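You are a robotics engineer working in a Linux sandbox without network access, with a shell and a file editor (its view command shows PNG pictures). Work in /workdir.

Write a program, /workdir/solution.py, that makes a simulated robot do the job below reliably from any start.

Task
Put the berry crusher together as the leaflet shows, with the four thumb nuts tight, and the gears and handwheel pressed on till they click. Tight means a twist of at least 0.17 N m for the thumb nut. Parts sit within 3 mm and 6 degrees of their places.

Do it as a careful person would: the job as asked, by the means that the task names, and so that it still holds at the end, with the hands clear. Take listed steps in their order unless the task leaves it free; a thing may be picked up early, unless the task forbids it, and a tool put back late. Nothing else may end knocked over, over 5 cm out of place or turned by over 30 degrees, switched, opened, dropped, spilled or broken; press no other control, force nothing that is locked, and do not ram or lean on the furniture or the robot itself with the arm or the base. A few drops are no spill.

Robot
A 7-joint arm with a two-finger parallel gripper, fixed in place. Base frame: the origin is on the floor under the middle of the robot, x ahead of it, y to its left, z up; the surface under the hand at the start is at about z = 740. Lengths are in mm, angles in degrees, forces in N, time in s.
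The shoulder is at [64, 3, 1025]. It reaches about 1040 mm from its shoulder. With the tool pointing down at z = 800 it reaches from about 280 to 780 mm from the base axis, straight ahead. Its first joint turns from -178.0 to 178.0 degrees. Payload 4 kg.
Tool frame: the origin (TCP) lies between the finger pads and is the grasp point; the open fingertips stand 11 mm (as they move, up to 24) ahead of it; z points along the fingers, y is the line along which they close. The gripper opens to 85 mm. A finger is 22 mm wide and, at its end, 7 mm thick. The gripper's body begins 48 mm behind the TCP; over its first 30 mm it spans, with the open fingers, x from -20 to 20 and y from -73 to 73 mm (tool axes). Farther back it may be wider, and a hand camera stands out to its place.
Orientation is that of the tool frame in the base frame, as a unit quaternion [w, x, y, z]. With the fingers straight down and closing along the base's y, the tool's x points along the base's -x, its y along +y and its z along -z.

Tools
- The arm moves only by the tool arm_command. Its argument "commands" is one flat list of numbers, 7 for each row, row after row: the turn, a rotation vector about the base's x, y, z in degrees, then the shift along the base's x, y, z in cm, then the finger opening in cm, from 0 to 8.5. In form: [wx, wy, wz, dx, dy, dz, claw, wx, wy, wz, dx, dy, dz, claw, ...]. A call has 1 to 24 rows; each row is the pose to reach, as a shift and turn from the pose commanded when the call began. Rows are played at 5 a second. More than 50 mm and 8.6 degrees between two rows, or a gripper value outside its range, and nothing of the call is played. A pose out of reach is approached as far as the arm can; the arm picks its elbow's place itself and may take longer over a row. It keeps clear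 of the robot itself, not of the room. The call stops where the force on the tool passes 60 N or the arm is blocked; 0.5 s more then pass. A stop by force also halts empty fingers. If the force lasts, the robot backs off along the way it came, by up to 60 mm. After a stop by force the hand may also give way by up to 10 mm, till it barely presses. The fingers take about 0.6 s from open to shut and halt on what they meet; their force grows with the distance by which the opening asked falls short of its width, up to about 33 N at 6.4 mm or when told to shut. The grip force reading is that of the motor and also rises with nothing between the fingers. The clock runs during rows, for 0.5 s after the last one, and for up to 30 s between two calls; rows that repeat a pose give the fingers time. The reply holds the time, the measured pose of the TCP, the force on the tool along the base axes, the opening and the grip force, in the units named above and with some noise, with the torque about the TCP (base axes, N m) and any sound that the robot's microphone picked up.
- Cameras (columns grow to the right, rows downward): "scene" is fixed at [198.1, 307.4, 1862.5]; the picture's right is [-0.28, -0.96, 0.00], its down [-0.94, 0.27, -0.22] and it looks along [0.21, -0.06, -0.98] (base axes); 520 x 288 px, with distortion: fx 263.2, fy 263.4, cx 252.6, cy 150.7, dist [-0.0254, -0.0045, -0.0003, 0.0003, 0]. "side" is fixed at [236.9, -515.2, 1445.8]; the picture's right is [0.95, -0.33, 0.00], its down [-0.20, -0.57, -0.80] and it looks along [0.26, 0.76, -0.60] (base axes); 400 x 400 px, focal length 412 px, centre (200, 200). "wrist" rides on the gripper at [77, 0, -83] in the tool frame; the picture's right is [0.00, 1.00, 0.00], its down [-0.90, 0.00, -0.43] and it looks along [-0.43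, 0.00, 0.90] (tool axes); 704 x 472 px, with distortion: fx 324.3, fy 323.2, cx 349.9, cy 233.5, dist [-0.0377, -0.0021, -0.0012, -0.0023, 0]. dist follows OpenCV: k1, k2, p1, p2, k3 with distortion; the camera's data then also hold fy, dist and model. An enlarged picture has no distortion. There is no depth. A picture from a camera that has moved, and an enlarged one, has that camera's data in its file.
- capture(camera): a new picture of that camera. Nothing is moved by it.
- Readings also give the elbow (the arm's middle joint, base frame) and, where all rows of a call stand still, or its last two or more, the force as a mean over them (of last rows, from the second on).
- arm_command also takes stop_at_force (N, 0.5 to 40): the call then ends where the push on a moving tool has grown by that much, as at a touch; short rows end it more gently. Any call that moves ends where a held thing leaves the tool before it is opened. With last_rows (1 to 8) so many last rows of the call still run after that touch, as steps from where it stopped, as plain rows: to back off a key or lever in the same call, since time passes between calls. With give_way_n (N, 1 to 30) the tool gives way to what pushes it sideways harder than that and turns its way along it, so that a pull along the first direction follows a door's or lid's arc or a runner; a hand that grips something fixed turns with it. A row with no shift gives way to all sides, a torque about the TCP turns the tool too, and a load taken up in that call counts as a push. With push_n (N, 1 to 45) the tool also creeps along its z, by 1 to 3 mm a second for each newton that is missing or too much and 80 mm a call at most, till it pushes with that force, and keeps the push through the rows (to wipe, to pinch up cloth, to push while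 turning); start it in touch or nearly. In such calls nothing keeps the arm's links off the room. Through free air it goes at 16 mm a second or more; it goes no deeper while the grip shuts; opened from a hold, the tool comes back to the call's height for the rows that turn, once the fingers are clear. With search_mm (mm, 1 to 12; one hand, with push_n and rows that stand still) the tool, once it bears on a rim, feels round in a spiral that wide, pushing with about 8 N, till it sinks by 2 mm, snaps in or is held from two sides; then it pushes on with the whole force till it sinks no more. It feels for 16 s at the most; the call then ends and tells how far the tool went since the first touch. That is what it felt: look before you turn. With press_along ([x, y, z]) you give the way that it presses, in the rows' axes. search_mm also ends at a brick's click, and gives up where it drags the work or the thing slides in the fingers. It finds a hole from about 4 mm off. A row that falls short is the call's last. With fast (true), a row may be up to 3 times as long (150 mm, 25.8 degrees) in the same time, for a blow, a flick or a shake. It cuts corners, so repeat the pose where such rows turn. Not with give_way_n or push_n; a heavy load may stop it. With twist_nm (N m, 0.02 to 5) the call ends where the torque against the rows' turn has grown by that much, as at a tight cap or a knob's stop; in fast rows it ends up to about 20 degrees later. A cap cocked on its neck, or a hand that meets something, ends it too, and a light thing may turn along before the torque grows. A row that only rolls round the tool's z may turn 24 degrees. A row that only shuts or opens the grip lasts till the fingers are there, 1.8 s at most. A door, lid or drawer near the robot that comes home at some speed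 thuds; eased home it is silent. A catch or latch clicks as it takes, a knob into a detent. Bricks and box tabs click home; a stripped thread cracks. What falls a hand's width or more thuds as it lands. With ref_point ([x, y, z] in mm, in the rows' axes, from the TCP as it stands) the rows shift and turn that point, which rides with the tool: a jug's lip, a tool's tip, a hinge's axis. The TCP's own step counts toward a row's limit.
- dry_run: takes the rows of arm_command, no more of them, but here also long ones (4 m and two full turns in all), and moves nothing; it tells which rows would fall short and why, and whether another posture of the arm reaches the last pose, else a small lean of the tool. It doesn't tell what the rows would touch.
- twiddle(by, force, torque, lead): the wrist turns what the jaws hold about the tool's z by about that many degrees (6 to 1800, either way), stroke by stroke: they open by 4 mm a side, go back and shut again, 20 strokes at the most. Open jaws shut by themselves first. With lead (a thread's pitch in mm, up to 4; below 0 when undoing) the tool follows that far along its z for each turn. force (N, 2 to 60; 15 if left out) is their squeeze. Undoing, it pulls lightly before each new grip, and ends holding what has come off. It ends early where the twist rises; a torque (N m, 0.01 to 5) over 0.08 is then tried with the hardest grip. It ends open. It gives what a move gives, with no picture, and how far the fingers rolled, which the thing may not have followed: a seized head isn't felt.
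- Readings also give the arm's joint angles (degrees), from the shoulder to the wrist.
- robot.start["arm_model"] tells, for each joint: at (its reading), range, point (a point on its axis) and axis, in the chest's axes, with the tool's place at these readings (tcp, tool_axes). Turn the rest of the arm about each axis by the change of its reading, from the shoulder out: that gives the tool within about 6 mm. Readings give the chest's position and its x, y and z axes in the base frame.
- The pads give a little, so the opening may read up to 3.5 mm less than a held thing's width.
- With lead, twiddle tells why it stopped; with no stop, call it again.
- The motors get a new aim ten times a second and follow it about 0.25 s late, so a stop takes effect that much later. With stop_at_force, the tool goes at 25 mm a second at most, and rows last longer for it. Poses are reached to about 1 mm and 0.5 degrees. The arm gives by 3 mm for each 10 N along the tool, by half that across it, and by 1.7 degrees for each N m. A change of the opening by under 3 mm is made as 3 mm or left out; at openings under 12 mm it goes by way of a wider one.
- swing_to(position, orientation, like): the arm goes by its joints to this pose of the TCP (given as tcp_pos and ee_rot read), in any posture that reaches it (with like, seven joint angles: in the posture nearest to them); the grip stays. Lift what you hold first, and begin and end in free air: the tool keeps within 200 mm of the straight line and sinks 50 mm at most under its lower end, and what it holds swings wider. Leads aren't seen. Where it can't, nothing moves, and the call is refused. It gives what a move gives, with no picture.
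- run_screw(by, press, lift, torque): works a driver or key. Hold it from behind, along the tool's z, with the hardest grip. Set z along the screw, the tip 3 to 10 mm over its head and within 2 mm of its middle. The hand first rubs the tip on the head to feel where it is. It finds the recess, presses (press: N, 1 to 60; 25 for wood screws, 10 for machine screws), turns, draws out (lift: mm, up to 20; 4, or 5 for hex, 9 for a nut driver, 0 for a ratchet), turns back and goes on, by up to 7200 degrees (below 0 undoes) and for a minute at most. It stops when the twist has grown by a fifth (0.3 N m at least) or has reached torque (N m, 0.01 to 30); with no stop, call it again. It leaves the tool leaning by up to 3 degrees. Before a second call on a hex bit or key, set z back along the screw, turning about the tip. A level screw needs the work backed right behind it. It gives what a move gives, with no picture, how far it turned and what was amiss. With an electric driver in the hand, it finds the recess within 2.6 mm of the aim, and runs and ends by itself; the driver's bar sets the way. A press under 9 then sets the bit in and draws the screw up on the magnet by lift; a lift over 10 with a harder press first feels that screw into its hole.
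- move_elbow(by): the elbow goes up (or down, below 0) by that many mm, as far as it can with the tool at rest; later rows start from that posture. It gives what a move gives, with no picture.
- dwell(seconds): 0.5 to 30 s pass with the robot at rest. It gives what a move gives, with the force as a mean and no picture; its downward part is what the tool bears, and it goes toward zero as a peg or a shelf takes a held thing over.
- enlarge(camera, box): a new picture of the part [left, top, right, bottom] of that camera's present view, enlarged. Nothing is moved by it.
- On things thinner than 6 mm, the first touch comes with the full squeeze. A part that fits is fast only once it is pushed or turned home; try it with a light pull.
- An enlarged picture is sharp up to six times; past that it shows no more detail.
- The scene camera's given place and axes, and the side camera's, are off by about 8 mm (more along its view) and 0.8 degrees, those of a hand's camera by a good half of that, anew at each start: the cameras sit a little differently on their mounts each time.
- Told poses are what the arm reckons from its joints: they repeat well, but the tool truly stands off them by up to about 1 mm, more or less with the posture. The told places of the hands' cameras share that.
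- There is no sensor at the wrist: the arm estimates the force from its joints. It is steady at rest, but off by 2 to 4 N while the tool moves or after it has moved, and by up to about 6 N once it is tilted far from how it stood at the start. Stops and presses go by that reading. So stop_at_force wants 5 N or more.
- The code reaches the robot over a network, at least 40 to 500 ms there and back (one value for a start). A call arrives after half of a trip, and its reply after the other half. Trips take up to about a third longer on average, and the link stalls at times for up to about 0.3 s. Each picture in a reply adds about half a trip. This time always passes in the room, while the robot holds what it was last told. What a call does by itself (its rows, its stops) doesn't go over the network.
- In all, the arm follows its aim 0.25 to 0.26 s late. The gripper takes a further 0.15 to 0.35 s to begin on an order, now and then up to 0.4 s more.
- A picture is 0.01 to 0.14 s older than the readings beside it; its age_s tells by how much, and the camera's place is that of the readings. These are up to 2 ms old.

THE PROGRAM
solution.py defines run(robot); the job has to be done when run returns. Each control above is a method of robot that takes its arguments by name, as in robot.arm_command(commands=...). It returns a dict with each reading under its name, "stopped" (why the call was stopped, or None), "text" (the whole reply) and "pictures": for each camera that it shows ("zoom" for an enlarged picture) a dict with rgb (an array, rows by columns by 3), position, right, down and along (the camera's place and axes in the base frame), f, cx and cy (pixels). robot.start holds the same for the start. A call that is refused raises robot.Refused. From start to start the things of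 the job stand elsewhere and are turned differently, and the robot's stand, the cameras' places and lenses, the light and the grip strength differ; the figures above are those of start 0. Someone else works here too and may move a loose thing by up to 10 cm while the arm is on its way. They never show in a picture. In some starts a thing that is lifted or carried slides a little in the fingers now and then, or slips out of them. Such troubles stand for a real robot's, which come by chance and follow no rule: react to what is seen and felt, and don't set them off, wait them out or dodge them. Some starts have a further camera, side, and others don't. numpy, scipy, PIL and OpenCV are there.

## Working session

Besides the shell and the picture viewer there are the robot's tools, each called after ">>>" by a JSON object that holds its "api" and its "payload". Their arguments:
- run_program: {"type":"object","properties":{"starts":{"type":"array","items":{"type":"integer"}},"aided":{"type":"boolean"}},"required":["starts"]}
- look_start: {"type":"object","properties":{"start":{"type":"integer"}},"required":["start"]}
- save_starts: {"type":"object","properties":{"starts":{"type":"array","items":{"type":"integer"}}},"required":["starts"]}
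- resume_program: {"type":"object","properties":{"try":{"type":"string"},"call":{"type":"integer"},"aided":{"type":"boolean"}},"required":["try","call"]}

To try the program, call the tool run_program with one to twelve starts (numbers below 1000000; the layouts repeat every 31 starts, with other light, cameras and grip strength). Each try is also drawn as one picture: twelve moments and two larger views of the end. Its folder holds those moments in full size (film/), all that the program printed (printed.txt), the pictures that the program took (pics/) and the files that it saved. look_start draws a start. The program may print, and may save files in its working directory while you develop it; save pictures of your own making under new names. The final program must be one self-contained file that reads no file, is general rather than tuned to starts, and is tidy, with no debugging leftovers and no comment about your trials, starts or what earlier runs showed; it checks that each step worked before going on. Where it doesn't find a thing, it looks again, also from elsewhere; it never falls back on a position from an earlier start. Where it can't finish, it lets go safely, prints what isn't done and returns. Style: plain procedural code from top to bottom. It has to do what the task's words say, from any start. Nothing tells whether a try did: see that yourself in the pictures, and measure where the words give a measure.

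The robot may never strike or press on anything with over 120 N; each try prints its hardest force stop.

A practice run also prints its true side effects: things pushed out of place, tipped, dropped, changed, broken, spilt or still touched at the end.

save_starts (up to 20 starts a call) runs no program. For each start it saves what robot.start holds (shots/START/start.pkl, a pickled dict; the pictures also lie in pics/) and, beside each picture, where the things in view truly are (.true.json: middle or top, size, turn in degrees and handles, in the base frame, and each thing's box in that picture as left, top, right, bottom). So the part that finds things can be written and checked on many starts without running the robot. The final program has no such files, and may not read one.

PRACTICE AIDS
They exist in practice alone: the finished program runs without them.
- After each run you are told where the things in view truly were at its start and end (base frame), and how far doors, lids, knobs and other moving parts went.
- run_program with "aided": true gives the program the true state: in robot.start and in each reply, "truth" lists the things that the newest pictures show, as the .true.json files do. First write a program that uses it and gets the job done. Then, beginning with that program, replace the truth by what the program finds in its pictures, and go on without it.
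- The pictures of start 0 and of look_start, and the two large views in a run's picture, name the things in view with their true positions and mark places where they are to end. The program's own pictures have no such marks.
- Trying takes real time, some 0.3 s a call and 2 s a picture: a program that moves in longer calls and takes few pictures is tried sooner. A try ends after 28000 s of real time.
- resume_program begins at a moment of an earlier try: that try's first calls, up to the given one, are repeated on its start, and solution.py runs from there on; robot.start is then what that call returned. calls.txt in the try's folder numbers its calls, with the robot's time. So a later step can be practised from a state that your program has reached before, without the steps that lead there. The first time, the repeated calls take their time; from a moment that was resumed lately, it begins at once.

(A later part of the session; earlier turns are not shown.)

```bash
cd /workdir; cat src/67_lost.py; cat src/90_run.py
```

```text
# ---------------------------------------------------------------- finding a part that was moved or has fallen

def new_colour(kind, view):
    """Pixels of a kind's colour (for bare metal, any but the bench's) that no known thing explains."""
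    mask = colour_mask(view, kind.colour) if kind.colour else 1 - colour_mask(view, 'beige')
    for thing in S.things:
        if kind.colour in (None, thing.kind.colour):
            hull = cv2.convexHull(project(view, apply(thing.T, thing.kind.model.corners)).astype(np.int32))
            if hull.min() > -9000:
                cv2.fillConvexPoly(mask, hull, 0)
    return mask


def colour_blobs(kind, views, middle, reach, top):
    """The middles of the blobs in space, up to the height top, on whose colour the views agree; the likeliest first."""
    steps, levels = np.arange(-reach, reach, 4.0), np.arange(3.0, top, 8)
    votes, seen = np.zeros((2, len(levels), len(steps), len(steps)), np.float32)
    for view in views:
        colour, free = new_colour(kind, view), open_pixels(view)
        for k, z in enumerate(levels):
            pixels = project(view, np.stack(np.broadcast_arrays(middle[0] + steps, middle[1] + steps[:, None], S.bench + z), -1))
            shown = in_picture(view, pixels) * sample(free, pixels)
            votes[k] += shown * sample(colour, pixels)
            seen[k] += shown
    share = ndimage.uniform_filter(votes / np.maximum(seen, 2.4), (1, 2, 2))
    if not kind.colour:
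        outline = ((S.used_bench - middle[:2] + reach) / 4).astype(np.int32)
        share *= ndimage.maximum_filter(cv2.fillConvexPoly(np.zeros(share.shape[1:], np.uint8), outline, 1), 21)
    labels, count = ndimage.label(share > 0.55)
    index = np.arange(1, count + 1)
    bulk = ndimage.sum(share ** 4, labels, index) * 4 * 4 * 8 / np.prod(kind.model.high - kind.model.low)
    centres = ndimage.center_of_mass(share ** 8, labels, index)
    return [np.array([middle[0] - reach + 4 * x, middle[1] - reach + 4 * y, S.bench + 3 + 8 * z])
            for size, (z, y, x) in sorted(zip(bulk, centres), key=lambda blob: abs(np.log(blob[0]))) if 0.03 < size < 12]


def leads(kind, views, middle, reach, top):
    """Places, each with a likely turn, where a thing may be: by its upright outline or by its colour."""
    poses = [pose(middle_of(kind, T), T[:3, :3]) for T in candidates(kind, views, middle, reach, 2, 0.6)]
    blobs = colour_blobs(kind, views, middle, reach, top)[:3] if len(kind.sides) > 1 else []
    return [pose(blob) for blob in blobs] + [T for T in poses if all(norm(T[:3, 3] - blob) > 6 for blob in blobs)]


def refined(kind, views, T, cover):
    """Fit a thing in all six degrees of freedom; gives the evidence for it, its pose and the share of edges met."""
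    motions = twists(pose(middle_of(kind, T)), (X, Y, Z), (X, Y, Z))
    T = coarse_fit(views, kind.model, T, motions[:3], (3, 3, 4), cover)[0]
    T, met = fine_fit(views, kind.model, T, motions, cover, (2.5, 2, 1.5, 1, 1, 0.7, 0.5, 0.5))
    length = sum(visible_edges(view, kind.model, T, cover).weights.sum() for view in views)
    return (met - 0.35) * abs(met - 0.35) * length, T, met


def locate(kind, views, lead):
    """The best fit of a thing near a lead, on whichever side it lies or leans."""
    model, cover = kind.model, cover_for(lead)
    size = norm(model.high - model.low)
    step, motions = min(30, 1400 / size), twists(pose(lead[:3, 3]), (X, Y, Z), (X, Y, Z))
    fits = []
    for side in kind.sides:
        M = rest_pose(kind, side)
        M[:3, 3] -= middle_of(kind, M)
        spans = (*np.array([9, 9, 12]) * (2.4 if kind.name in ('pan', 'hopper') else 1), min(step, period_of(kind, M) + 1) / 2)
        guesses = [coarse_fit(views, model, lead @ turn(Z, yaw) @ M, motions[[0, 1, 2, 5]], spans, cover)
                   for yaw in np.arange(0, period_of(kind, M) or 1, step)]
        for T, _ in sorted(guesses, key=lambda fit: -fit[1])[:2]:
            leaning = coarse_fit(views, model, raised(T, 10), twists(pose(middle_of(kind, T) + 10 * Z), (Z,), (X, Y)), (18, 18, 18), cover)[0]
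            fits += [refined(kind, views, start, cover) for start in (T, leaning)]
    centre = pose(middle_of(kind, np.eye(4)))
    for _ in range(2):
        best = max(fits, key=lambda fit: fit[0])[1]
        for angle in (0, 90, 180, 270) if kind.pinches else (0,):
            T = best @ centre @ turn(Y, angle) @ inverse(centre)
            for along, across, about in ((X, Y, Z), (Y, Z, X), (Z, X, Y)):
                T = coarse_fit(views, model, T, twists(T @ centre, (along, across), (about,)), (4, 4, 18), cover)[0]
            fits.append(refined(kind, views, T, cover))
    fits.sort(key=lambda fit: -fit[0])
    log('   locate', kind.name, apply(inverse(S.frame), lead[:3, 3]).round(), [(round(f[0]), round(float(f[2]), 2), f[1][2, :3].round(1).tolist()) for f in fits[:4]])
    return fits[0]


def settled(kind, T):
    """The exact pose of a thing that is seen to rest on the bench; else its pose as seen."""
    if 'roller' in kind.name:
        T = T @ turn(X, heading(T[2, [2, 1]]) * -1)
    if kind.name == 'guard' and T[2, 2] < -0.7:
        T = T @ shift(z=40) @ turn(X, 180)
    side = lying_side(kind, T)
    M = rest_pose(kind, side)
    flat = T @ inverse(M)
    if angle_between(flat[:3, 2], Z) < 6 and abs(flat[2, 3] - S.bench) < 2:
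        middle = middle_of(kind, T)
        return flat_pose(*middle[:2], S.bench, heading(flat[:3, 0])) @ M
    return T


def views_round(place):
    """Enlarged pictures of a place on the bench from three sides."""
    middle, views = np.array([*place[:2], S.bench + 35]), []
    for roll, lean in ((100, (8, -8)), (0, (-4, 0)), (-100, (8, 8))):
        poses = (viewpoint(middle, 330, roll + aside, (lean[0] + more, lean[1]))
                 for aside in (0, 35, -35) for more in (0, 8, 16, 24, -8, -16, 32))
        T = next((T for T in poses if strain(T) < np.inf and clearance(hand_model(85), T) > 15), None)
        if T is not None:
            travel(T, 180, opening=85)
            views.append(look_closely())
    return views


def could_lie(kind, T):
    """Whether a thing in this pose rests on the bench or on other things, and not well inside them."""
    points = apply(T, kind.model.points)
    height = points[:, 2].min() - S.bench
    twin = any(other.kind is kind and norm(middle_of(kind, other.T) - middle_of(kind, T)) < 12 for other in S.things)
    return not twin and inside(cover_for(T), points, -1).mean() < 0.3 and height > -4 and min(height, clearance(kind.model, T)) < 8


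def identify(kind, views, guess, enough):
    """Add a thing to the known things if the views show enough of its edges in or round about a pose; tells if they do."""
    middle, fits = middle_of(kind, guess), []
    for lead in [None] + leads(kind, views, middle, 150, 150) + [pose(middle)]:
        evidence, T, met = refined(kind, views, guess, cover_for(guess)) if lead is None else locate(kind, views, lead)
        if met > enough * kind.plainness and colour_share(kind, views, T) > 0.3 and could_lie(kind, T):
            fits.append((evidence, T, met))
            if met > 0.75 * kind.plainness:
                break
    if fits:
        T = settled(kind, max(fits, key=lambda fit: fit[0])[1])
        log('FOUND', kind.name, apply(inverse(S.frame), middle_of(kind, T)), T[2, :3], max(fits, key=lambda fit: fit[0])[2])
        for view in views: show(view, [(kind.model, T)], cover_for(T))
        add_thing(kind, T, stray=True)
    return bool(fits)


def has_shifted(thing, views):
    """Whether the views have a good sight of a loose thing's place, and miss it there."""
    model, cover = thing.kind.model, cover_for(thing.T, thing)
    if thing.seated or thing.kind.name in ('rack', 'leaflet'):
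        return False
    if sum(len(visible_edges(view, model, thing.T, cover).index) > 0.2 * len(model.points) for view in views) < 2:
        return False
    met = fine_fit(views, model, thing.T, twists(thing.T, (X, Y, Z), (Z,)), cover, (2, 1.5, 1, 0.7, 0.5), 3)[1]
    log('   there?', thing.kind.name, met)
    return met < PRESENT * thing.kind.plainness


def inspect(kind, guess, enough):
    """Look closely for a thing in and round about a pose, and for the things that it may have pushed aside."""
    views = views_round(middle_of(kind, guess))
    if len(views) < 2:
        return
    shifted = [thing for thing in S.things if has_shifted(thing, views)]
    S.things = [thing for thing in S.things if not any(thing is other for other in shifted)]
    identify(kind, views, guess, enough)
    for thing in shifted:
        if identify(thing.kind, views, thing.T, FOUND):
            continue
        if could_lie(thing.kind, thing.T):
            S.things.append(thing)
        else:
            forget(thing)


def find_all(kind):
    """Look for things of a kind that are not where they were: round about, all over the bench, round about for less."""
    last_seen = [S.last_seen.get(kind.name, S.frame)]
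    for sweep, enough in [(sweep, FOUND) for sweep in (None, *SWEEPS)] + [(None, 0.45)]:
        if missing(kind):
            guesses = leads(kind, survey_views(*sweep), S.frame[:3, 3], 620, 24)[:3] + [S.frame] if sweep else last_seen
            for guess in guesses:
                if missing(kind):
                    inspect(kind, guess, enough)


def forget(thing):
    S.things = [other for other in S.things if other is not thing]
    S.last_seen[thing.kind.name] = thing.T


# ---------------------------------------------------------------- the job

def leave(step):
    """Let go of whatever is still held, as low as can be, and take the hand clear."""
    try:
        if S.held:
            recover(step)
    except (Trouble, S.robot.Refused):
        S.aim = S.tool
        if holding():
            advance(raised(S.aim, S.bench - S.aim[2, 3]), step=5)
            set_opening(S.held.width + 14)
    play(line(S.aim, lifted(S.aim, S.bench + 330)))


def run(robot):
    begin(robot)
    steps = make_steps()
    try:
        persist(calibrate)
        persist(survey)
        while steps:
            fit_part(steps[0])
            steps.pop(0)
        print('The berry crusher is put together.')
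    except Hopeless as reason:
        print(f'Stopped: {reason}. Not fitted:', ', '.join(step.name for step in steps))
    leave(steps[0] if steps else None)
```

```bash
cd /workdir; cat src/70_plan.py
```

```text
# ---------------------------------------------------------------- choosing grasps

def grasp(point, bearing, tilt, floor, width, cost=0.0, tipping=0.0, past=None):
    """A tool pose in a part's own axes, with the pads on a point and their lowest corner on the level floor.

    The fingers close square to the bearing and tilt about that line; past sets how far that corner lies beyond the point.
    They come in the pose pick and hold in the pose G, which differ where their closing tips the part.
    """
    sin, cos = np.sin(np.radians(tilt)), np.cos(np.radians(tilt))
    drop = point[2] - floor
    tip = np.array([0, 0, (drop - 11 * abs(sin)) / cos])
    if past is not None:
        tip = np.array([np.sign(tilt) * (past * cos + drop * abs(sin) - 11), 0, drop * cos - past * abs(sin)])
    G, pick = (pose(point) @ turn(Z, bearing) @ turn(X, lean) @ turn(Y, tilt) @ turn(X, 180) @ pose(tip - fingertip(width) * Z)
               for lean in (0, tipping))
    return SimpleNamespace(G=G, pick=pick, width=width, tilt=tilt, side=-Z, cost=cost + abs(tilt) / 25 + abs(tipping) / 6)


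def wall_grasps(half_x, half_y, top):
    """Grasps on the four thin walls of an open box."""
    grasps = []
    for side, across, along in ((0, half_y, half_x), (180, half_y, half_x), (90, half_x, half_y), (270, half_x, half_y)):
        for offset, flip, tipping in product((0, -0.3, 0.3, -0.6, 0.6), (1, -1), (0, 8, 16, 24)):
            point = apply(turn(Z, side), (offset * along, across, top - 6))
            grasps += [grasp(point, side + 90 - 90 * flip, tilt, top - 19, 3, 8 * abs(offset), -flip * tipping)
                       for tilt in (0, -8, 8, -16, 16, -25, 25, -35, 35) + (-45, 45, -55, 55) * (offset == 0)]
    return grasps


def grasps_for(name):
    tilts = (0, -8, 8, -16, 16, -24, 24, -32, 32, -40, 40)
    if name == 'pan':
        return wall_grasps(51.4, 68.4, 40)
    if name == 'hopper':
        return wall_grasps(71.7, 64.7, 88)
    if name == 'bearing':
        return [grasp((0, 0, 15), b, t, floor, width, floor / 4 - 1)
                for b, width in ((90, 20.8), (270, 20.8), (0, 36), (180, 36)) for t in tilts for floor in (4, 7.5)]
    if name == 'bar':
        return [grasp((0, y, 10), b, t, floor, 19.6, floor / 4 - 0.75 + abs(y) / 7)
                for b in (90, 270) for t in tilts for floor in (3, 7) for y in (0, -12, 12, -30, 30, -48, 48)]
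    if name == 'guard':
        return [grasp((0, 0, 35), b, t, 25, 5.8, abs(t) / 10 + abs(tipping), tipping=tipping)
                for b in (0, 180) for t in tilts for tipping in (0, -5, 5, -10, 10)]
    if name == 'nut':
        return [grasp((0, 0, 13), b, t, floor, 25.1, floor / 4 - 1) for b in range(0, 360, 15) for t in tilts[:9] for floor in (4, 7)]
    if 'roller' in name:
        return [grasp((6, 0, 0), b, t, floor, 39, abs(t) / 12 + (floor + 10) / 3, tipping) for b in (0, 180) for t in tilts
                for floor, tipping in ((-10, 0), (-8, -12), (-8, 12), (-5, -22), (-5, 22))]
    floor, width = (7.5, 23.4) if name == 'wheel' else (12.8, 24)
    grasps = [grasp((0, 0, 18), b, t, floor, width, past=100 / abs(t) - 0.4 if t else None)
              for b in range(0, 360, 15) for t in (0, -22, 22, -30, 30, -38, 38, -46, 46)]
    points = S.kinds[name].model.points
    handle = points[points[:, 2] > 25]
    return [g for g in grasps if gap(hand_model(width + 16), apply(inverse(g.G), handle)) > 8]


def fallen_wheel_grasps():
    """Grasps on the wheel's handle and rim. They set it down as it lay, or so tilted that it tips onto its back."""
    _, on_rim, on_handle = SIDES['wheel']
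    holds = [(shift(36, 0, 29 + rise / 5) @ turn(Z, about) @ turn(Y, rise - 90) @ shift(max(0, rise - 30) / 5), 6, 17.8, on_handle, abs(about) / 20)
             for rise in (10, 17, 24, 32, 40, 48) for about in range(-30, 31, 10) if abs(about) <= 54 - rise]
    holds += [(turn(Z, about) @ shift(45.2, 0, 6.7) @ turn(Y, -90) @ turn(Z, 90), 16, 13.4, on_rim, 1) for about in range(45, 316, 15)]
    grasps = []
    for (H, depth, width, side, cost), flip in product(holds, (0, 180)):
        G, rise = H @ turn(Z, flip) @ shift(z=depth - fingertip(width)), angle_between(H[:3, 2], -Z) - 90
        ways = [(rotation(unit(np.cross(H[:3, 2], Z)) * tilt) @ -Z, tilt / 15) for tilt in (rise + 32, rise + 40, rise + 48) if tilt < 59]
        grasps += [SimpleNamespace(G=G, pick=G, width=width, tilt=90, side=down, cost=cost + price) for down, price in ways + [(side, 0)]]
    return grasps


def pinch_grasps(thing):
    """Grasps for a part on any of its sides. Each names the side on which it can set the part down."""
    kind, side = thing.kind, lying_side(thing.kind, thing.T)
    if kind.name == 'wheel':
        return fallen_wheel_grasps()
    M, grasps = rest_pose(kind, side), []
    for (axis, width, point), half in product(pinches_across(kind, side), (90, -90)):
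        bearing, point = heading(M[:3, :3] @ axis) + half, apply(M, point)
        cost = norm(point[:2]) / 20
        ways = [(-Z, grasp(point, bearing, tilt, max(point[2] - 8, 1.5) + more, width, cost + more / 4, tipping))
                for tilt, tipping, more in product((0, -20, 20, -40, 40), (0, -8, 8, -16, 16), (0, 3, 6))]
        for tilt in (-45, 45, -35, 35, -55, 55):
            down, (cos, sin, _) = -np.sign(tilt) * direction(bearing), direction(abs(tilt))
            depth = ((apply(M, kind.model.corners) - point) @ down).max()
            ways.append((down, grasp(point, bearing, tilt, max(point[2] - 11 * sin - 4, 1.5), width,
                                     cost + abs(abs(tilt) - 45) / 10 - abs(tilt) / 25, past=max(22 * cos - depth + 1.5, 11 * cos - 4))))
        for down, g in ways:
            g.G, g.pick, g.side = inverse(M) @ g.G, inverse(M) @ g.pick, (down @ M[:3, :3]).round(6)
            if gap(hand_model(width + 6), apply(inverse(g.G), kind.model.points)) > 1:
                grasps.append(g)
    return grasps


def hand_model(opening):
    key = round(opening)
    if key not in S.hands:
        S.hands[key] = make_model(hand_solids(key), step=4)
    return S.hands[key]


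def gap(model, points):
    """About the least distance from the points to a model, if under 30 mm; below zero inside it."""
    points = points[((points > model.low - 30) & (points < model.high + 30)).all(1)]
    return min([30.0] + [(points @ n.T - d).max(1).min() for n, d in model.walls if len(points)])


def clearance(model, T, but=None):
    """How far a model in this pose stays from the known things."""
    least = 30.0
    for thing in S.things:
        if thing is not but and thing is not S.held:
            M, other = inverse(thing.T) @ T, thing.kind.model
            corners = apply(M, box(*np.column_stack([model.low, model.high]).ravel()).reshape(-1, 3))
            if (corners.min(0) < other.high + 30).all() and (corners.max(0) > other.low - 30).all():
                least = min(least, gap(other, apply(M, model.points)), gap(model, apply(inverse(M), other.points)))
    return least


def bench_room(T, opening):
    """The room that the hand's body has to spare over the bench; none if the fingertips would touch."""
    corners = hand_model(opening).corners
    heights = apply(T, corners)[:, 2] - S.bench
    return heights[corners[:, 2] < -20].min() - 8 if heights.min() > 1 else 0.0


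def crowding(T, opening, but=None):
    """The price of the hand's nearness to things in a pose; infinite where it would touch."""
    room = bench_room(T, opening)
    if room > 1:
        room = min(room, clearance(hand_model(opening), T, but))
    return 3 * max(0, 1 - room / 6) ** 2 if room > 1 else np.inf


def pick_options(things, grasps):
    """Ways to take one of these things, each with its opening and its price, the cheapest first."""
    queue = []
    for thing, g in product(things, grasps):
        T = thing.T @ g.pick
        cost = g.cost + max(strain(T), strain(T @ shift(z=-70)), strain(raised(T, 50)))
        cost += 4 * sum(norm((T - other)[:3, 3]) < 15 and norm(rotation_vector(T @ inverse(other))) < 12 for other in S.shunned)
        if cost < np.inf and angle_between(T[:3, 2], -Z) < 61:
            queue.append((cost, len(queue), SimpleNamespace(**vars(g), thing=thing, opening=None)))
    heapq.heapify(queue)
    while queue:
        cost, order, option = heapq.heappop(queue)
        if option.opening:
            yield cost, option
            continue
        T = option.thing.T @ option.pick
        middle = middle_of(option.thing.kind, option.thing.T)[None]
        cost += 1.5 * hidden(cover_for(T, option.thing), middle, (T @ S.mount)[:3, 3])[0]
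        for rank, extra in enumerate((20, 13, 9) if option.width < 10 else (16, 10, 6)):
            opening = option.width + extra
            price = crowding(T, opening, option.thing) + 0.4 * rank
            if price < np.inf and all(crowding(T @ shift(z=-back), opening, option.thing) < np.inf for back in (20, 45, 70)):
                heapq.heappush(queue, (cost + price, order + rank / 3, SimpleNamespace(**{**vars(option), 'opening': opening})))
                if price < 0.4 * rank + 0.4:
                    break


def leaving_price(T, opening, thing):
    """The price of opening the hand in a pose and drawing it back; infinite where that cannot be done."""
    price = crowding(T, opening, thing) if strain(T @ shift(z=-30)) < np.inf else np.inf
    clear = price < np.inf and all(crowding(T @ shift(z=-back), opening, thing) < np.inf for back in (20, 45))
    return price if clear else np.inf


def best_plan(options, places_for, back=50 * Z, spare=14):
    """The cheapest pair of a pick and a place to let go; places_for(option) lists part poses with their prices."""
    best, least = None, 25.0
    for cost, option in options:
        if cost > least - 1.5:
            break
        places = [(price + max(strain(place @ option.G), strain(pose(back) @ place @ option.G)), place)
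                  for place, price in places_for(option)]
        for price, place in sorted(places, key=lambda entry: entry[0]):
            if cost + price < least:
                T = place @ option.G
                total = cost + price + leaving_price(T, release_opening(option, spare), option.thing)
                if total < least and crowding(pose(back) @ T, option.width, option.thing) < np.inf:
                    best, least = (option, place), total
    return best


def free_spots(thing):
    """A few points on the bench, well within reach and far from other things; the best first."""
    others = [footprint(other.kind, other.T) for other in S.things if other is not thing]
    enough, ranked, spots = 60 + abs(thing.kind.model.corners[:, :2]).max(), [], []
    for x, y in product(range(-450, 451, 20), repeat=2):
        spot = apply(S.frame, (x, y, 0))[:2]
        radius, inward = norm(spot - S.shoulder[:2]), cv2.pointPolygonTest(S.used_bench, spot.tolist(), True)
        if 380 < radius < 640 and inward > 15:
            room = min(enough, inward + 50, *(-cv2.pointPolygonTest(other, spot.tolist(), True) for other in others))
            ranked.append((abs(radius - 520) / 8 + norm(spot - thing.T[:2, 3]) / 10 - room, spot))
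    for _, spot in sorted(ranked, key=lambda entry: entry[0]):
        if len(spots) < 6 and all(norm(spot - other) > 70 for other in spots):
            spots.append(spot)
    return spots


def free_places(thing, spot, side):
    """The poses on this side and over this spot in which a thing would stand clear of all others, with their prices."""
    places = []
    for yaw in range(0, 360, 30):
        T = flat_pose(*spot, S.bench, yaw) @ rest_pose(thing.kind, side)
        room = clearance(thing.kind.model, T, thing)
        if room > 10 and all(cv2.pointPolygonTest(S.used_bench, p, True) > -15 for p in footprint(thing.kind, T)[:, 0].tolist()):
            places.append((T, (30 - room) / 10))
    return places


def ways_aside(thing, turns):
    """Pairs of a pick and a free place that leave a part so many quarter turns from upright."""
    kind = thing.kind
    grasps = [g for g in grasps_for(kind.name) + pinch_grasps(thing) if turns_left(kind, g.side) == turns
              and bench_room(raised(rest_pose(kind, g.side), S.bench) @ g.G, release_opening(g, 14)) > 1]
    options = list(islice(pick_options([thing], grasps), 40))
    for spot in free_spots(thing) if options else ():
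        places = {side: free_places(thing, spot, np.array(side)) for side in {tuple(option.side) for _, option in options}}
        while plan := best_plan(options, lambda option: places[tuple(option.side)]):
            yield plan
            places = {side: [entry for entry in entries if entry[0] is not plan[1]] for side, entries in places.items()}


def plan_aside(thing, plan_onward):
    """A pick and a free place for a part, from where it can be turned further upright or plan_onward finds a way."""
    kind, now = thing.kind, thing.T
    for turns in range(turns_left(kind, lying_side(kind, now)) + 1):
        for option, place in islice(ways_aside(thing, turns), 40):
            thing.T = place if turns else place @ inverse(rest_pose(kind, option.side)) @ rest_pose(kind, -Z)
            leads_on = plan_onward([thing]) or any(next(ways_aside(thing, fewer), None) for fewer in range(turns))
            thing.T = now
            if leads_on:
                return option, place


def plan_shove(thing, opening):
    """The hand's pose behind a thing and the move that pushes it nearest to a free place; None where there is no room."""
    model, hand, spots = thing.kind.model, hand_model(opening), free_spots(thing)
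    points, middle = apply(thing.T, model.points), middle_of(thing.kind, thing.T)
    room, best, least = min(clearance(model, thing.T, thing), 4) - 1, None, np.inf
    for bearing, roll in product(range(0, 360, 15), (0, 180)):
        way, T = direction(bearing), flat_pose(*middle[:2], points[:, 2].min() + 3 + fingertip(opening), bearing + roll) @ turn(X, 180)
        behind = (pose(-way * back) @ T for back in range(150, 0, -2))
        T = next((P for P in behind if gap(hand, apply(inverse(P), points)) < 6), None)
        if T is None or max(strain(raised(T, up)) + crowding(raised(T, up), opening, thing) for up in (0, 30, 60, 90)) == np.inf:
            continue
        for length in range(15, 121, 15):
            P, moved = pose(way * length) @ T, pose(way * length) @ thing.T
            if strain(P) + crowding(P, opening, thing) == np.inf or clearance(model, moved, thing) < room:
                break
            left = min((norm((middle + way * length)[:2] - spot) + 20 * rank for rank, spot in enumerate(spots)), default=np.inf)
            if left < least and length > 15:
                best, least = (T, way * length), left
    return best


def release_opening(held, spare=5):
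    return max(held.width + spare, 13)


def headroom(T):
    """How far the hand in this pose, and its load, stay from the bench and from the known things."""
    bodies = [(hand_model(S.width), T), (S.held.kind.model, T @ S.held.grip)] if S.held else [(hand_model(85), T)]
    return min(min(clearance(model, P), apply(P, model.corners)[:, 2].min() - S.bench - 5) for model, P in bodies)


def route(T, floor=0.0):
    """The lowest way to a pose, up, round and down, that stays clear of things. A load is kept low all along."""
    best, most = None, -np.inf
    for level in np.arange(max(S.bench + floor, min(S.aim[2, 3], T[2, 3])), S.bench + floor + 440, 40):
        start = lifted(S.aim, level)
        poses = [start] + arc(start, lifted(T, level))
        room = min(map(headroom, poses))
        if room > most:
            best, most = poses, room
        if room > 18:
            break
    if most < 0:
        raise Trouble('there is no clear way for the hand')
    if S.held:
        sinks = [next(down for down in range(0, 600, 12) if headroom(raised(P, -down - 12)) < 20 or strain(raised(P, -down - 12)) == np.inf)
                 for P in best]
        best = [raised(P, -down) for P, down in zip(best, ndimage.minimum_filter1d(sinks, 3))]
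    return best + [T]


def travel(T, floor=0.0, opening=None):
    """Go to a pose by a clear way; the fingers take a new opening once the hand has risen."""
    if not S.held:
        unwind()
    poses = route(T, floor)
    if opening is not None and opening != S.opening:
        go(poses[0])
        S.opening = opening
    go(*poses, step=25 if S.held else 45)
```

```bash
cd /workdir; cat src/75_handle.py src/80_steps.py
```

```text
# ---------------------------------------------------------------- taking and carrying

FIRM_GRIP = (0.4, 0.3, 0.4, 0.4, 0.5, 0.4)


def refit(thing, views, span):
    """Fit a thing at rest to new views, within span mm of where it was; false if the last view misses it there."""
    model, cover = thing.kind.model, cover_for(thing.T, thing)
    if len(visible_edges(views[-1], model, thing.T, cover).index) < 20:
        return True
    motions = rest_motions(thing.kind, thing.T)
    spin = min(period_of(thing.kind, thing.T) / 2, 80 * span / abs(model.points).max(), 2 * span)
    T = coarse_fit(views[-1:], model, raised(thing.T, thing.level - thing.T[2, 3]), motions, (span, span, spin)[:len(motions)], cover)[0]
    motions = np.vstack([twists(T, (T[2, :3],)), rest_motions(thing.kind, T)])
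    slack = (0.3, 9, 9, 9)[:len(motions)]
    T, met = fine_fit(views[-1:], model, T, motions, cover, slack=slack)
    if met > PRESENT and len(views) > 1:
        T = fine_fit(views, model, raised(T, thing.level - T[2, 3]), motions, cover, (0.7, 0.5, 0.35), slack)[0]
    log('  refit', T[:3, 3] - thing.T[:3, 3], wrap(heading(T[:3, 0]) - heading(thing.T[:3, 0])), 'z', T[2, 3] - thing.level, 'met', met)
    show(views[-1], [(model, T)], cover)
    if met > PRESENT:
        thing.T = T
    return met > PRESENT


def pad_pose(tool):
    return tool @ shift(z=fingertip(S.width) - 8)


def holding():
    return S.held is not None and S.width > max(S.held.width - 5, 1.2) and S.opening == 0


def other_grips(view, model, cover, touched):
    """Fits of the held part as it lay before, slid down, or pushed round by a touch; each with the lead that it needs."""
    pads, before = pad_pose(view.tool), view.tool @ S.held.anchors[-1]
    motions = twists(pads, (X, Y, Z), (X, Y, Z))
    for anchor in S.held.anchors[:-1][:3]:
        yield *fine_fit([view], model, view.tool @ anchor, motions, cover, slack=FIRM_GRIP), 0.03
    down = unit(-pads[2, :3] * (1, 0, 1))
    fallen = coarse_fit([view], model, pose(pads[:3, :3] @ down * 6) @ before, twists(pads, (down,)), (6,), cover)[0]
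    yield *fine_fit([view], model, fallen, motions, cover, slack=(1, 0.3, 1, 0.4, 1.5, 0.4)), 0.05
    for spin in (0, -12, 12, -25, 25) if touched else ():
        pushed = displaced(before, motions[4:5], [spin])
        for spans in ((8, 10, 7), (1.5, 2, 2)):
            pushed = coarse_fit([view], model, pushed, motions[[0, 2, 4]], spans, cover)[0]
        yield *fine_fit([view], model, pushed, motions, cover, slack=(2, 0.3, 2, 0.4, 3, 0.4)), 0.12


def watch_grip(view, touched=False):
    """Measure how the held part lies in the fingers. Only edges that showed before can tell that it has moved."""
    thing, pads = S.held, pad_pose(view.tool)
    if not holding():
        raise Trouble(f'the {thing.kind.name} is not in the fingers')
    model, before = thing.kind.model, view.tool @ thing.anchors[-1]
    cover, motions = cover_for(before), twists(pads, (X, Y, Z), (X, Y, Z))
    T, met = fine_fit([view], model, before, motions, cover, slack=FIRM_GRIP)
    if thing.shown:
        known = SimpleNamespace(**{**vars(model), 'weights': model.weights * np.mean(thing.shown, 0) ** 2})
        kept, met = fine_fit([view], known, before, motions, cover, (0.5, 0.35), FIRM_GRIP)
        rivals = [(rival_met - lead, rival_met, rival) for rival, rival_met, lead in other_grips(view, known, cover, touched or met < 0.5)
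                  if rival_met - lead > met and advantage(view, known, rival, kept, cover) > 0.3]
        if rivals:
            log('    moved', met, [r[1] for r in rivals])
            _, met, T = max(rivals, key=lambda entry: entry[0])
            thing.anchors.append(inverse(view.tool) @ T)
    D = inverse(pads) @ T @ inverse(before) @ pads; log('  grip', D[:3, 3].round(1), rotation_vector(D).round(1), met)
    show(view, [(model, T)], cover)
    edges = matched_edges(view, model, T, 0.35, cover)
    if edges and len(edges.index) >= 20:
        if met < 0.3:
            raise Trouble(f'the {thing.kind.name} is not in the fingers as it should be')
        thing.shown.append(np.mean(thing.shown, 0) if thing.shown else np.zeros(len(model.points)))
        thing.shown[-1][edges.index] = edges.met
    thing.T, thing.grip = T, inverse(view.tool) @ T


def frame_seen(view):
    """The frame's pose as this view shows it, free of what the arm's posture adds."""
    cover = [plane for thing in S.things[1:] if thing.seated or thing is S.held
             for plane in placed_planes(thing.kind.model.walls, thing.T)]
    motions = twists(raised(S.frame, 90), (X, Y, Z), (Z,))
    F, met = fine_fit([view], S.kinds['frame'].model, S.frame, motions, cover, slack=(1, 1, 1, 0.2))
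    log('  frame', (inverse(S.frame) @ F)[:3, 3], heading(F[:3, 0]) - heading(S.frame[:3, 0]), met)
    show(view, [(S.kinds['frame'].model, F)], cover)
    return F if met > 0.3 else S.frame


def take(option):
    """Go to a loose thing, look at it on the way down and grip it."""
    thing, planned = option.thing, option.thing.T
    views = []

    def target():
        turns = period_of(thing.kind, planned) > 90
        return (thing.T if turns else pose(thing.T[:3, 3], planned[:3, :3])) @ option.pick

    def check(span):
        views.append(look())
        if not refit(thing, views, span):
            forget(thing)
            raise Trouble(f'the {thing.kind.name} is not where it was')

    travel(target() @ shift(z=-70), opening=option.opening)
    check(8)
    go(target() @ shift(z=-32))
    check(2)
    if advance(target(), step=6)['stopped']:
        S.shunned.append(target())
        forget(thing)
        raise Trouble(f'the fingers met something on their way to the {thing.kind.name}')
    check(2)
    set_opening(0)
    log('  closed', S.width, 'off', (inverse(S.tool) @ target())[:3, 3])
    drift = inverse(pad_pose(S.tool)) @ pad_pose(target())
    squared = shift(drift[0, 3], 0, drift[2, 3]) @ turn(Y, rotation_vector(drift)[1])
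    thing.grip = pad_pose(np.eye(4)) @ squared @ inverse(pad_pose(target() @ inverse(option.pick) @ option.G)) @ thing.T
    thing.anchors, thing.shown, thing.home = [thing.grip], [], thing.T
    thing.width, thing.side, S.held = option.width, option.side, thing
    watch_grip(look())


def advance(aim, force=8, step=3):
    """Go on to a pose till something is touched."""
    return play(line(S.aim, aim, step) + [aim], stop_at_force=force)


def let_go(opening, back=45):
    thing = S.held
    thing.T = S.tool @ thing.grip
    set_opening(opening)
    S.held = None
    reply = play(line(S.aim, S.aim @ shift(z=-back), 15) + [S.aim @ shift(z=-back)])
    if reply['stopped']:
        forget(thing)
        raise Trouble(f'the hand caught on its way back from the {thing.kind.name}')
    return thing


def set_down(place):
    """Put the held part on the bench. One that tips from there onto its base has to be found anew."""
    travel(raised(place, 25) @ inverse(S.held.grip))
    watch_grip(look())
    go(raised(place, 10) @ inverse(S.held.grip))
    advance(raised(place, -1.5) @ inverse(S.held.grip))
    thing = let_go(S.held.width + 14)
    thing.T, thing.level = place, place[2, 3]
    if 0.3 < place[2, 2] < 0.99 or not refit(thing, [look()], 6):
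        forget(thing)


def shove(thing):
    """Push a thing that cannot be gripped where it lies toward a free place; it then has to be found anew."""
    opening = min(norm(thing.kind.model.high - thing.kind.model.low) / 4, 30)
    plan = plan_shove(thing, opening)
    log('SHOVE', thing.kind.name, plan and (apply(inverse(S.frame), plan[0][:3, 3]), S.frame[:3, :3].T @ plan[1]))
    if plan is None:
        forget(thing)
        raise Trouble(f'the {thing.kind.name} cannot be reached')
    start, move = plan
    travel(raised(start, 90), opening=opening)
    if not advance(start, step=6)['stopped']:
        advance(pose(move) @ start, 14, 5)
    thing.T = pose((S.tool - start)[:3, 3] * (1, 1, 0)) @ thing.T
    forget(thing)
    back = pose(-5 * unit(move)) @ S.aim
    go(back, raised(back, 90), step=15)


def put_away():
    """Set the held part down at a free place."""
    thing = S.held
    thing.T = S.tool @ thing.grip
    places = [(place, price + rank) for rank, spot in enumerate(free_spots(thing)) for place, price in free_places(thing, spot, thing.side)]
    if thing.home[2, 3] < S.bench + thing.kind.rest + 3:
        places.append((thing.home, 12))
    tools = [raised(place, 8) @ inverse(thing.grip) for place, _ in places]
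    prices = [price + strain(T) + leaving_price(T, thing.width + 14, thing) for T, (_, price) in zip(tools, places)]
    if min(prices, default=np.inf) == np.inf:
        raise Trouble(f'there is no room to put the {thing.kind.name} down')
    set_down(places[int(np.argmin(prices))][0])


# ---------------------------------------------------------------- fitting a part

NUDGES = 2 * np.array([(0, 0), (0, 0), (0, 1), (0, -1), (1, 0), (-1, 0), (1, 1), (-1, -1), (1, -1), (-1, 1)])


def make_steps():
    """The leaflet's steps. A part enters along its seat's z and first meets the others at the distance entry.

    It has to be lined up within the tolerance. It may be let go up to the distance drop before its seat,
    or has to be screwed or pressed on from the distance fastens.
    """
    def step(name, seat, entry, tolerance, spins=(0, 180), axis=Z, drop=0, fastens=0):
        return SimpleNamespace(name=name, seat=seat, entry=entry, tolerance=tolerance, drop=drop, axis=axis,
                               spins=[turn(axis, spin) for spin in spins], fastens=fastens)

    def on_shaft(x, y):
        return shift(x, y, ROLLER_Z) @ turn(Y, 90)

    sides, round_about = list(product((-1, 1), repeat=2)), range(0, 360, 15)
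    return [step('pan', shift(z=5), 92, 1.0),
            *[step('bearing', shift(a * WALL_X, -b * ROLLER_Y, 70), 27, 0.45) for a, b in sides],
            step('blue roller', shift(0, ROLLER_Y, ROLLER_Z), 26, 0.6, range(-50, 51, 10), X),
            step('red roller', shift(0, -ROLLER_Y, ROLLER_Z), 26, 0.6, range(-60, 61, 5), X),
            *[step('guard', shift(0, y, 56), 41, 0.5, drop=28) for y in (47.8, -47.8)],
            *[step('bar', shift(x, 0, WALL_TOP), 35, 0.6, drop=12) for x in (-WALL_X, WALL_X)],
            *[step('nut', shift(a * WALL_X, -b * STUD_Y, 119), 13, 0.6, round_about, fastens=9) for a, b in sides],
            step('blue gear', on_shaft(81, ROLLER_Y), 21, 0.5, round_about, fastens=6),
            step('red gear', on_shaft(81, -ROLLER_Y), 41, 0.5, round_about, fastens=6),
            step('wheel', on_shaft(102, -ROLLER_Y), 20, 0.5, round_about, fastens=6),
            step('hopper', shift(z=113), 26, 0.8)]


def outward(step):
    return S.frame[:3, :3] @ step.seat[:3, 2]


def seat_places(step, option):
    """The poses in which the hand may leave a part at its seat, with their prices."""
    if step.name == 'nut' and option.tilt:
        return []
    places = [(raised(S.frame @ step.seat, up) @ spin, up / 4) for spin in step.spins for up in range(0, step.drop + 1, 2)]
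    return [(place, price + (1 + place[2, 0]) * (step.name == 'wheel')) for place, price in places]


def off_seat(step, T):
    """How far (mm) and how askew (degrees) a part in this pose is from its seat."""
    offset = inverse(S.frame @ step.seat) @ T
    askew = angle_between(offset[:3, :3] @ step.axis, step.axis)
    if len(step.spins) == 2:
        askew = min(norm(rotation_vector(spin @ offset)) for spin in step.spins)
    return norm(offset[:3, 3]), askew


def is_started(step, T):
    """Whether a part in this pose is so far on its stud or shaft that it only has to be fastened."""
    distance, askew = off_seat(step, T)
    return distance < step.fastens and askew < 6 and norm(apply(inverse(S.frame @ step.seat), T[:3, 3])[:2]) < 3


def way_out(step, T):
    """The move that gets a part in this pose clear: back along its way in, or else up."""
    offset = apply(inverse(S.frame @ step.seat), T[:3, 3])
    if norm(offset[:2]) < 12 and offset[2] < step.entry + 10:
        return outward(step) * (step.entry + 22 - offset[2])
    return 40 * Z


def fetch(step):
    """Take a part for a step; gives the pose at its seat, in the frame's axes.

    A part that lies badly is only set down in a better way or pushed to a better place, and None is given.
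    """
    def plan_onward(things):
        return best_plan(pick_options(things, grasps), lambda option: seat_places(step, option), outward(step) * (step.entry + 32), 5)

    grasps, things = grasps_for(step.name), loose(step.name)
    things = [thing for thing in things if thing.stray] or things
    plan = plan_onward(things)
    aside = None if plan else next(filter(None, (plan_aside(thing, plan_onward) for thing in things)), None)
    if not plan and not aside:
        return shove(things[0])
    option, place = plan or aside
    log('PLAN' if plan else 'ASIDE', step.name, option.tilt, option.opening, option.cost, option.side, (inverse(S.frame) @ place @ option.G)[:3, 2:].T)
    take(option)
    if not (plan and is_started(step, S.held.T)):
        go(pose(way_out(step, S.held.T)) @ S.aim, step=15)
    if plan:
        return pose(step.seat[:3, 3], S.frame[:3, :3].T @ place[:3, :3])
    set_down(place)


def line_up(step, place, nudge):
    """Bring the held part to just before the entry; gives its goal, and the offset that the arm's aim needs."""
    def sight():
        view = look()
        watch_grip(view)
        return frame_seen(view) @ pose(step.seat[:3, :2] @ nudge) @ place

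    out = outward(step)
    go(pose(out * (step.entry + 15)) @ sight() @ inverse(S.held.grip))
    goal = sight()
    for _ in range(3):
        offset = creep(pose(out * (step.entry + 3)) @ goal @ inverse(S.held.grip), -out, 10, step.tolerance)
        goal = sight()
        error = np.cross(S.held.T[:3, 3] - goal[:3, 3], out)
        log('  lined', inverse(S.frame)[:3, :3] @ (S.held.T[:3, 3] - goal[:3, 3]), rotation_vector(inverse(goal) @ S.held.T))
        if norm(error) < step.tolerance + 0.35:
            break
    return goal, offset


def insert(step, place):
    """Bring the held part into its seat; where it catches, draw it back and try a little aside."""
    out, hand, slack = outward(step), hand_model(release_opening(S.held)), step.fastens or 3
    travel(pose(out * (step.entry + 32)) @ S.frame @ place @ inverse(S.held.grip))
    for attempt, nudge in enumerate(NUDGES):
        mesh = turn(Z, 7 * (attempt % 3) * (step.name == 'red gear'))
        goal, offset = line_up(step, place @ mesh, nudge * step.tolerance)
        goals = (pose(out * up) @ goal for up in range(step.drop + 6))
        goal = next((G for G in goals if clearance(hand, G @ inverse(S.held.grip)) > 1), None)
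        if goal is None:
            go(pose(out * 15) @ S.aim)
            raise Trouble(f'the {step.name} lies badly in the fingers')
        advance(pose(offset - out) @ goal @ inverse(S.held.grip))
        watch_grip(look(), touched=True)
        short, askew = (S.held.T[:3, 3] - goal[:3, 3]) @ out, angle_between(S.held.T[:3, 2], goal[:3, 2])
        log('  LOWERED' if short < slack and askew < 3.5 else '  CAUGHT', inverse(S.frame)[:3, :3] @ (S.held.T[:3, 3] - goal[:3, 3]), askew, 'up', (goal[:3, 3] - (S.frame @ place)[:3, 3]) @ out)
        if short < slack and askew < 3.5:
            return
        height = (S.tool @ S.held.anchors[0] - S.frame @ place)[:3, 3] @ out
        go(pose(out * (step.entry + 22 - height)) @ S.aim, step=6)
    raise Trouble(f'the {step.name} does not go in')


def press_home(step):
    """Push a gear or the wheel along its shaft, harder each time, till it snaps on."""
    start = S.tool
    for depth, force in ((14, 20), (22, 30), (30, 40)):
        if S.fastened:
            break
        advance(pose(-outward(step) * depth) @ start, force, 2)
        log('  pressed', S.frame[:3, :3].T @ S.force, S.fastened)
        go(pose(outward(step) * ((S.tool - start)[:3, 3] @ outward(step))) @ start, step=6)
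    if not S.fastened:
        raise Trouble(f'the {step.name} does not click')


def screw_down(step):
    """Turn a nut that sits on its stud until it stays tight. A hand that strays from it is brought back."""
    place = S.tool[:3, 3].copy()
    lowest = place[2] - (S.held.T - S.frame @ step.seat)[2, 3]
    for torque in (0.3,) * 7 + (0.22,) * 3:
        reply = take_readings(S.robot.twiddle(by=1800, force=15, torque=torque, lead=1.0))
        S.aim, S.opening = S.tool, S.width
        S.fastened = 'twist' in (reply['stopped'] or '') and reply['fingers rolled'] < 25
        place[2] = max(place[2] - reply['fingers rolled'] / 360, lowest)
        log('  twiddled', S.tool[:3, 3] - place, S.force, S.width, angle_between(S.tool[:3, 2], -Z))
        if S.fastened:
            return
        if norm(S.tool[:3, 3] - place) > 2.5 or S.width < S.held.width:
            set_opening(S.held.width + 12)
            advance(flat_pose(*place, heading(S.tool[:3, 0])) @ turn(X, 180))
    raise Trouble('the nut does not get tight')


def sits_well(step, T):
    distance, askew = off_seat(step, T)
    return distance < 2.9 and askew < 4.5 and (S.fastened or not step.fastens)


def check_seat(step, thing, place):
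    """Measure a part that was let go; where it doesn't seem to be on its seat, it has to be found anew."""
    view = look()
    seat = frame_seen(view) @ place
    model, cover = thing.kind.model, cover_for(thing.T, thing)
    motions = twists(pose(seat[:3, 3], S.frame[:3, :3]), (X, Y, Z), (X, Y, Z))
    T = coarse_fit([view], model, seat, motions[:3], (2.5, 2.5, 2.5), cover)[0]
    T, met = fine_fit([view], model, T, motions, cover, slack=(2, 2, 1.5, 1.5, 1.5, 1.5))
    show(view, [(model, T)], cover)
    log('  SEAT', thing.kind.name, (inverse(seat) @ T)[:3, 3], rotation_vector(inverse(seat) @ T), met)
    T[:3, 3] -= outward(step) * min(0, (T - seat)[:3, 3] @ outward(step))
    thing.T = S.frame @ place
    if met < PRESENT * thing.kind.plainness or not sits_well(step, thing.T @ inverse(seat) @ T):
        forget(thing)
        raise Trouble(f'the {thing.kind.name} is not on its seat')
    thing.seated = True


def try_step(step):
    """Bring a part to its seat, or at least into a better position."""
    find_all(S.kinds[step.name])
    if missing(S.kinds[step.name]):
        raise Hopeless(f'a {step.name} was not found')
    for thing in loose(step.name):
        if sits_well(step, thing.T):
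            thing.seated = True
            return 'done'
    S.fastened = False
    place = fetch(step)
    if place is None:
        return 'more'
    if not is_started(step, S.tool @ S.held.grip):
        insert(step, place)
    if step.name == 'nut':
        screw_down(step)
    elif step.fastens:
        press_home(step)
    check_seat(step, let_go(release_opening(S.held), 45 if step.seat[2, 2] > 0.5 else 65), place)
    return 'done'


def recover(step):
    """After a mishap: put a held part away or note its loss, and get the hand into the open."""
    take_readings(S.robot.dwell(seconds=2))
    S.aim = S.tool
    if S.held:
        S.held.T = S.tool @ S.held.grip
    if holding() and not is_started(step, S.held.T):
        advance(pose(way_out(step, S.held.T)) @ S.aim, 35, 5)
        put_away()
        return
    if holding():
        set_opening(release_opening(S.held))
    if S.held:
        forget(S.held)
        S.held = None
    if headroom(S.tool) < 20:
        ways = [line(S.aim, T, 5) for T in (S.aim @ shift(z=-50), raised(S.aim, 50))]
        play(max(ways, key=lambda poses: sum(min(clearance(hand_model(S.width), T), 5) for T in poses)), stop_at_force=20)


def persist(action, step=None):
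    """Do an action, anew after each mishap and for as long as it tells that more is to do."""
    reason = None
    for _ in range(14 if step else 3):
        try:
            if reason:
                recover(step)
                reason = None
            if action() != 'more':
                return
        except (Trouble, S.robot.Refused) as trouble:
            log('TROUBLE', trouble, S.width, apply(inverse(S.frame), S.tool[:3, 3]) if hasattr(S, 'frame') else '')
            reason = trouble
    raise Hopeless(reason or f'the {step.name} cannot be brought upright')


def fit_part(step):
    S.fastened, S.shunned = False, []
    persist(lambda: try_step(step), step)
```

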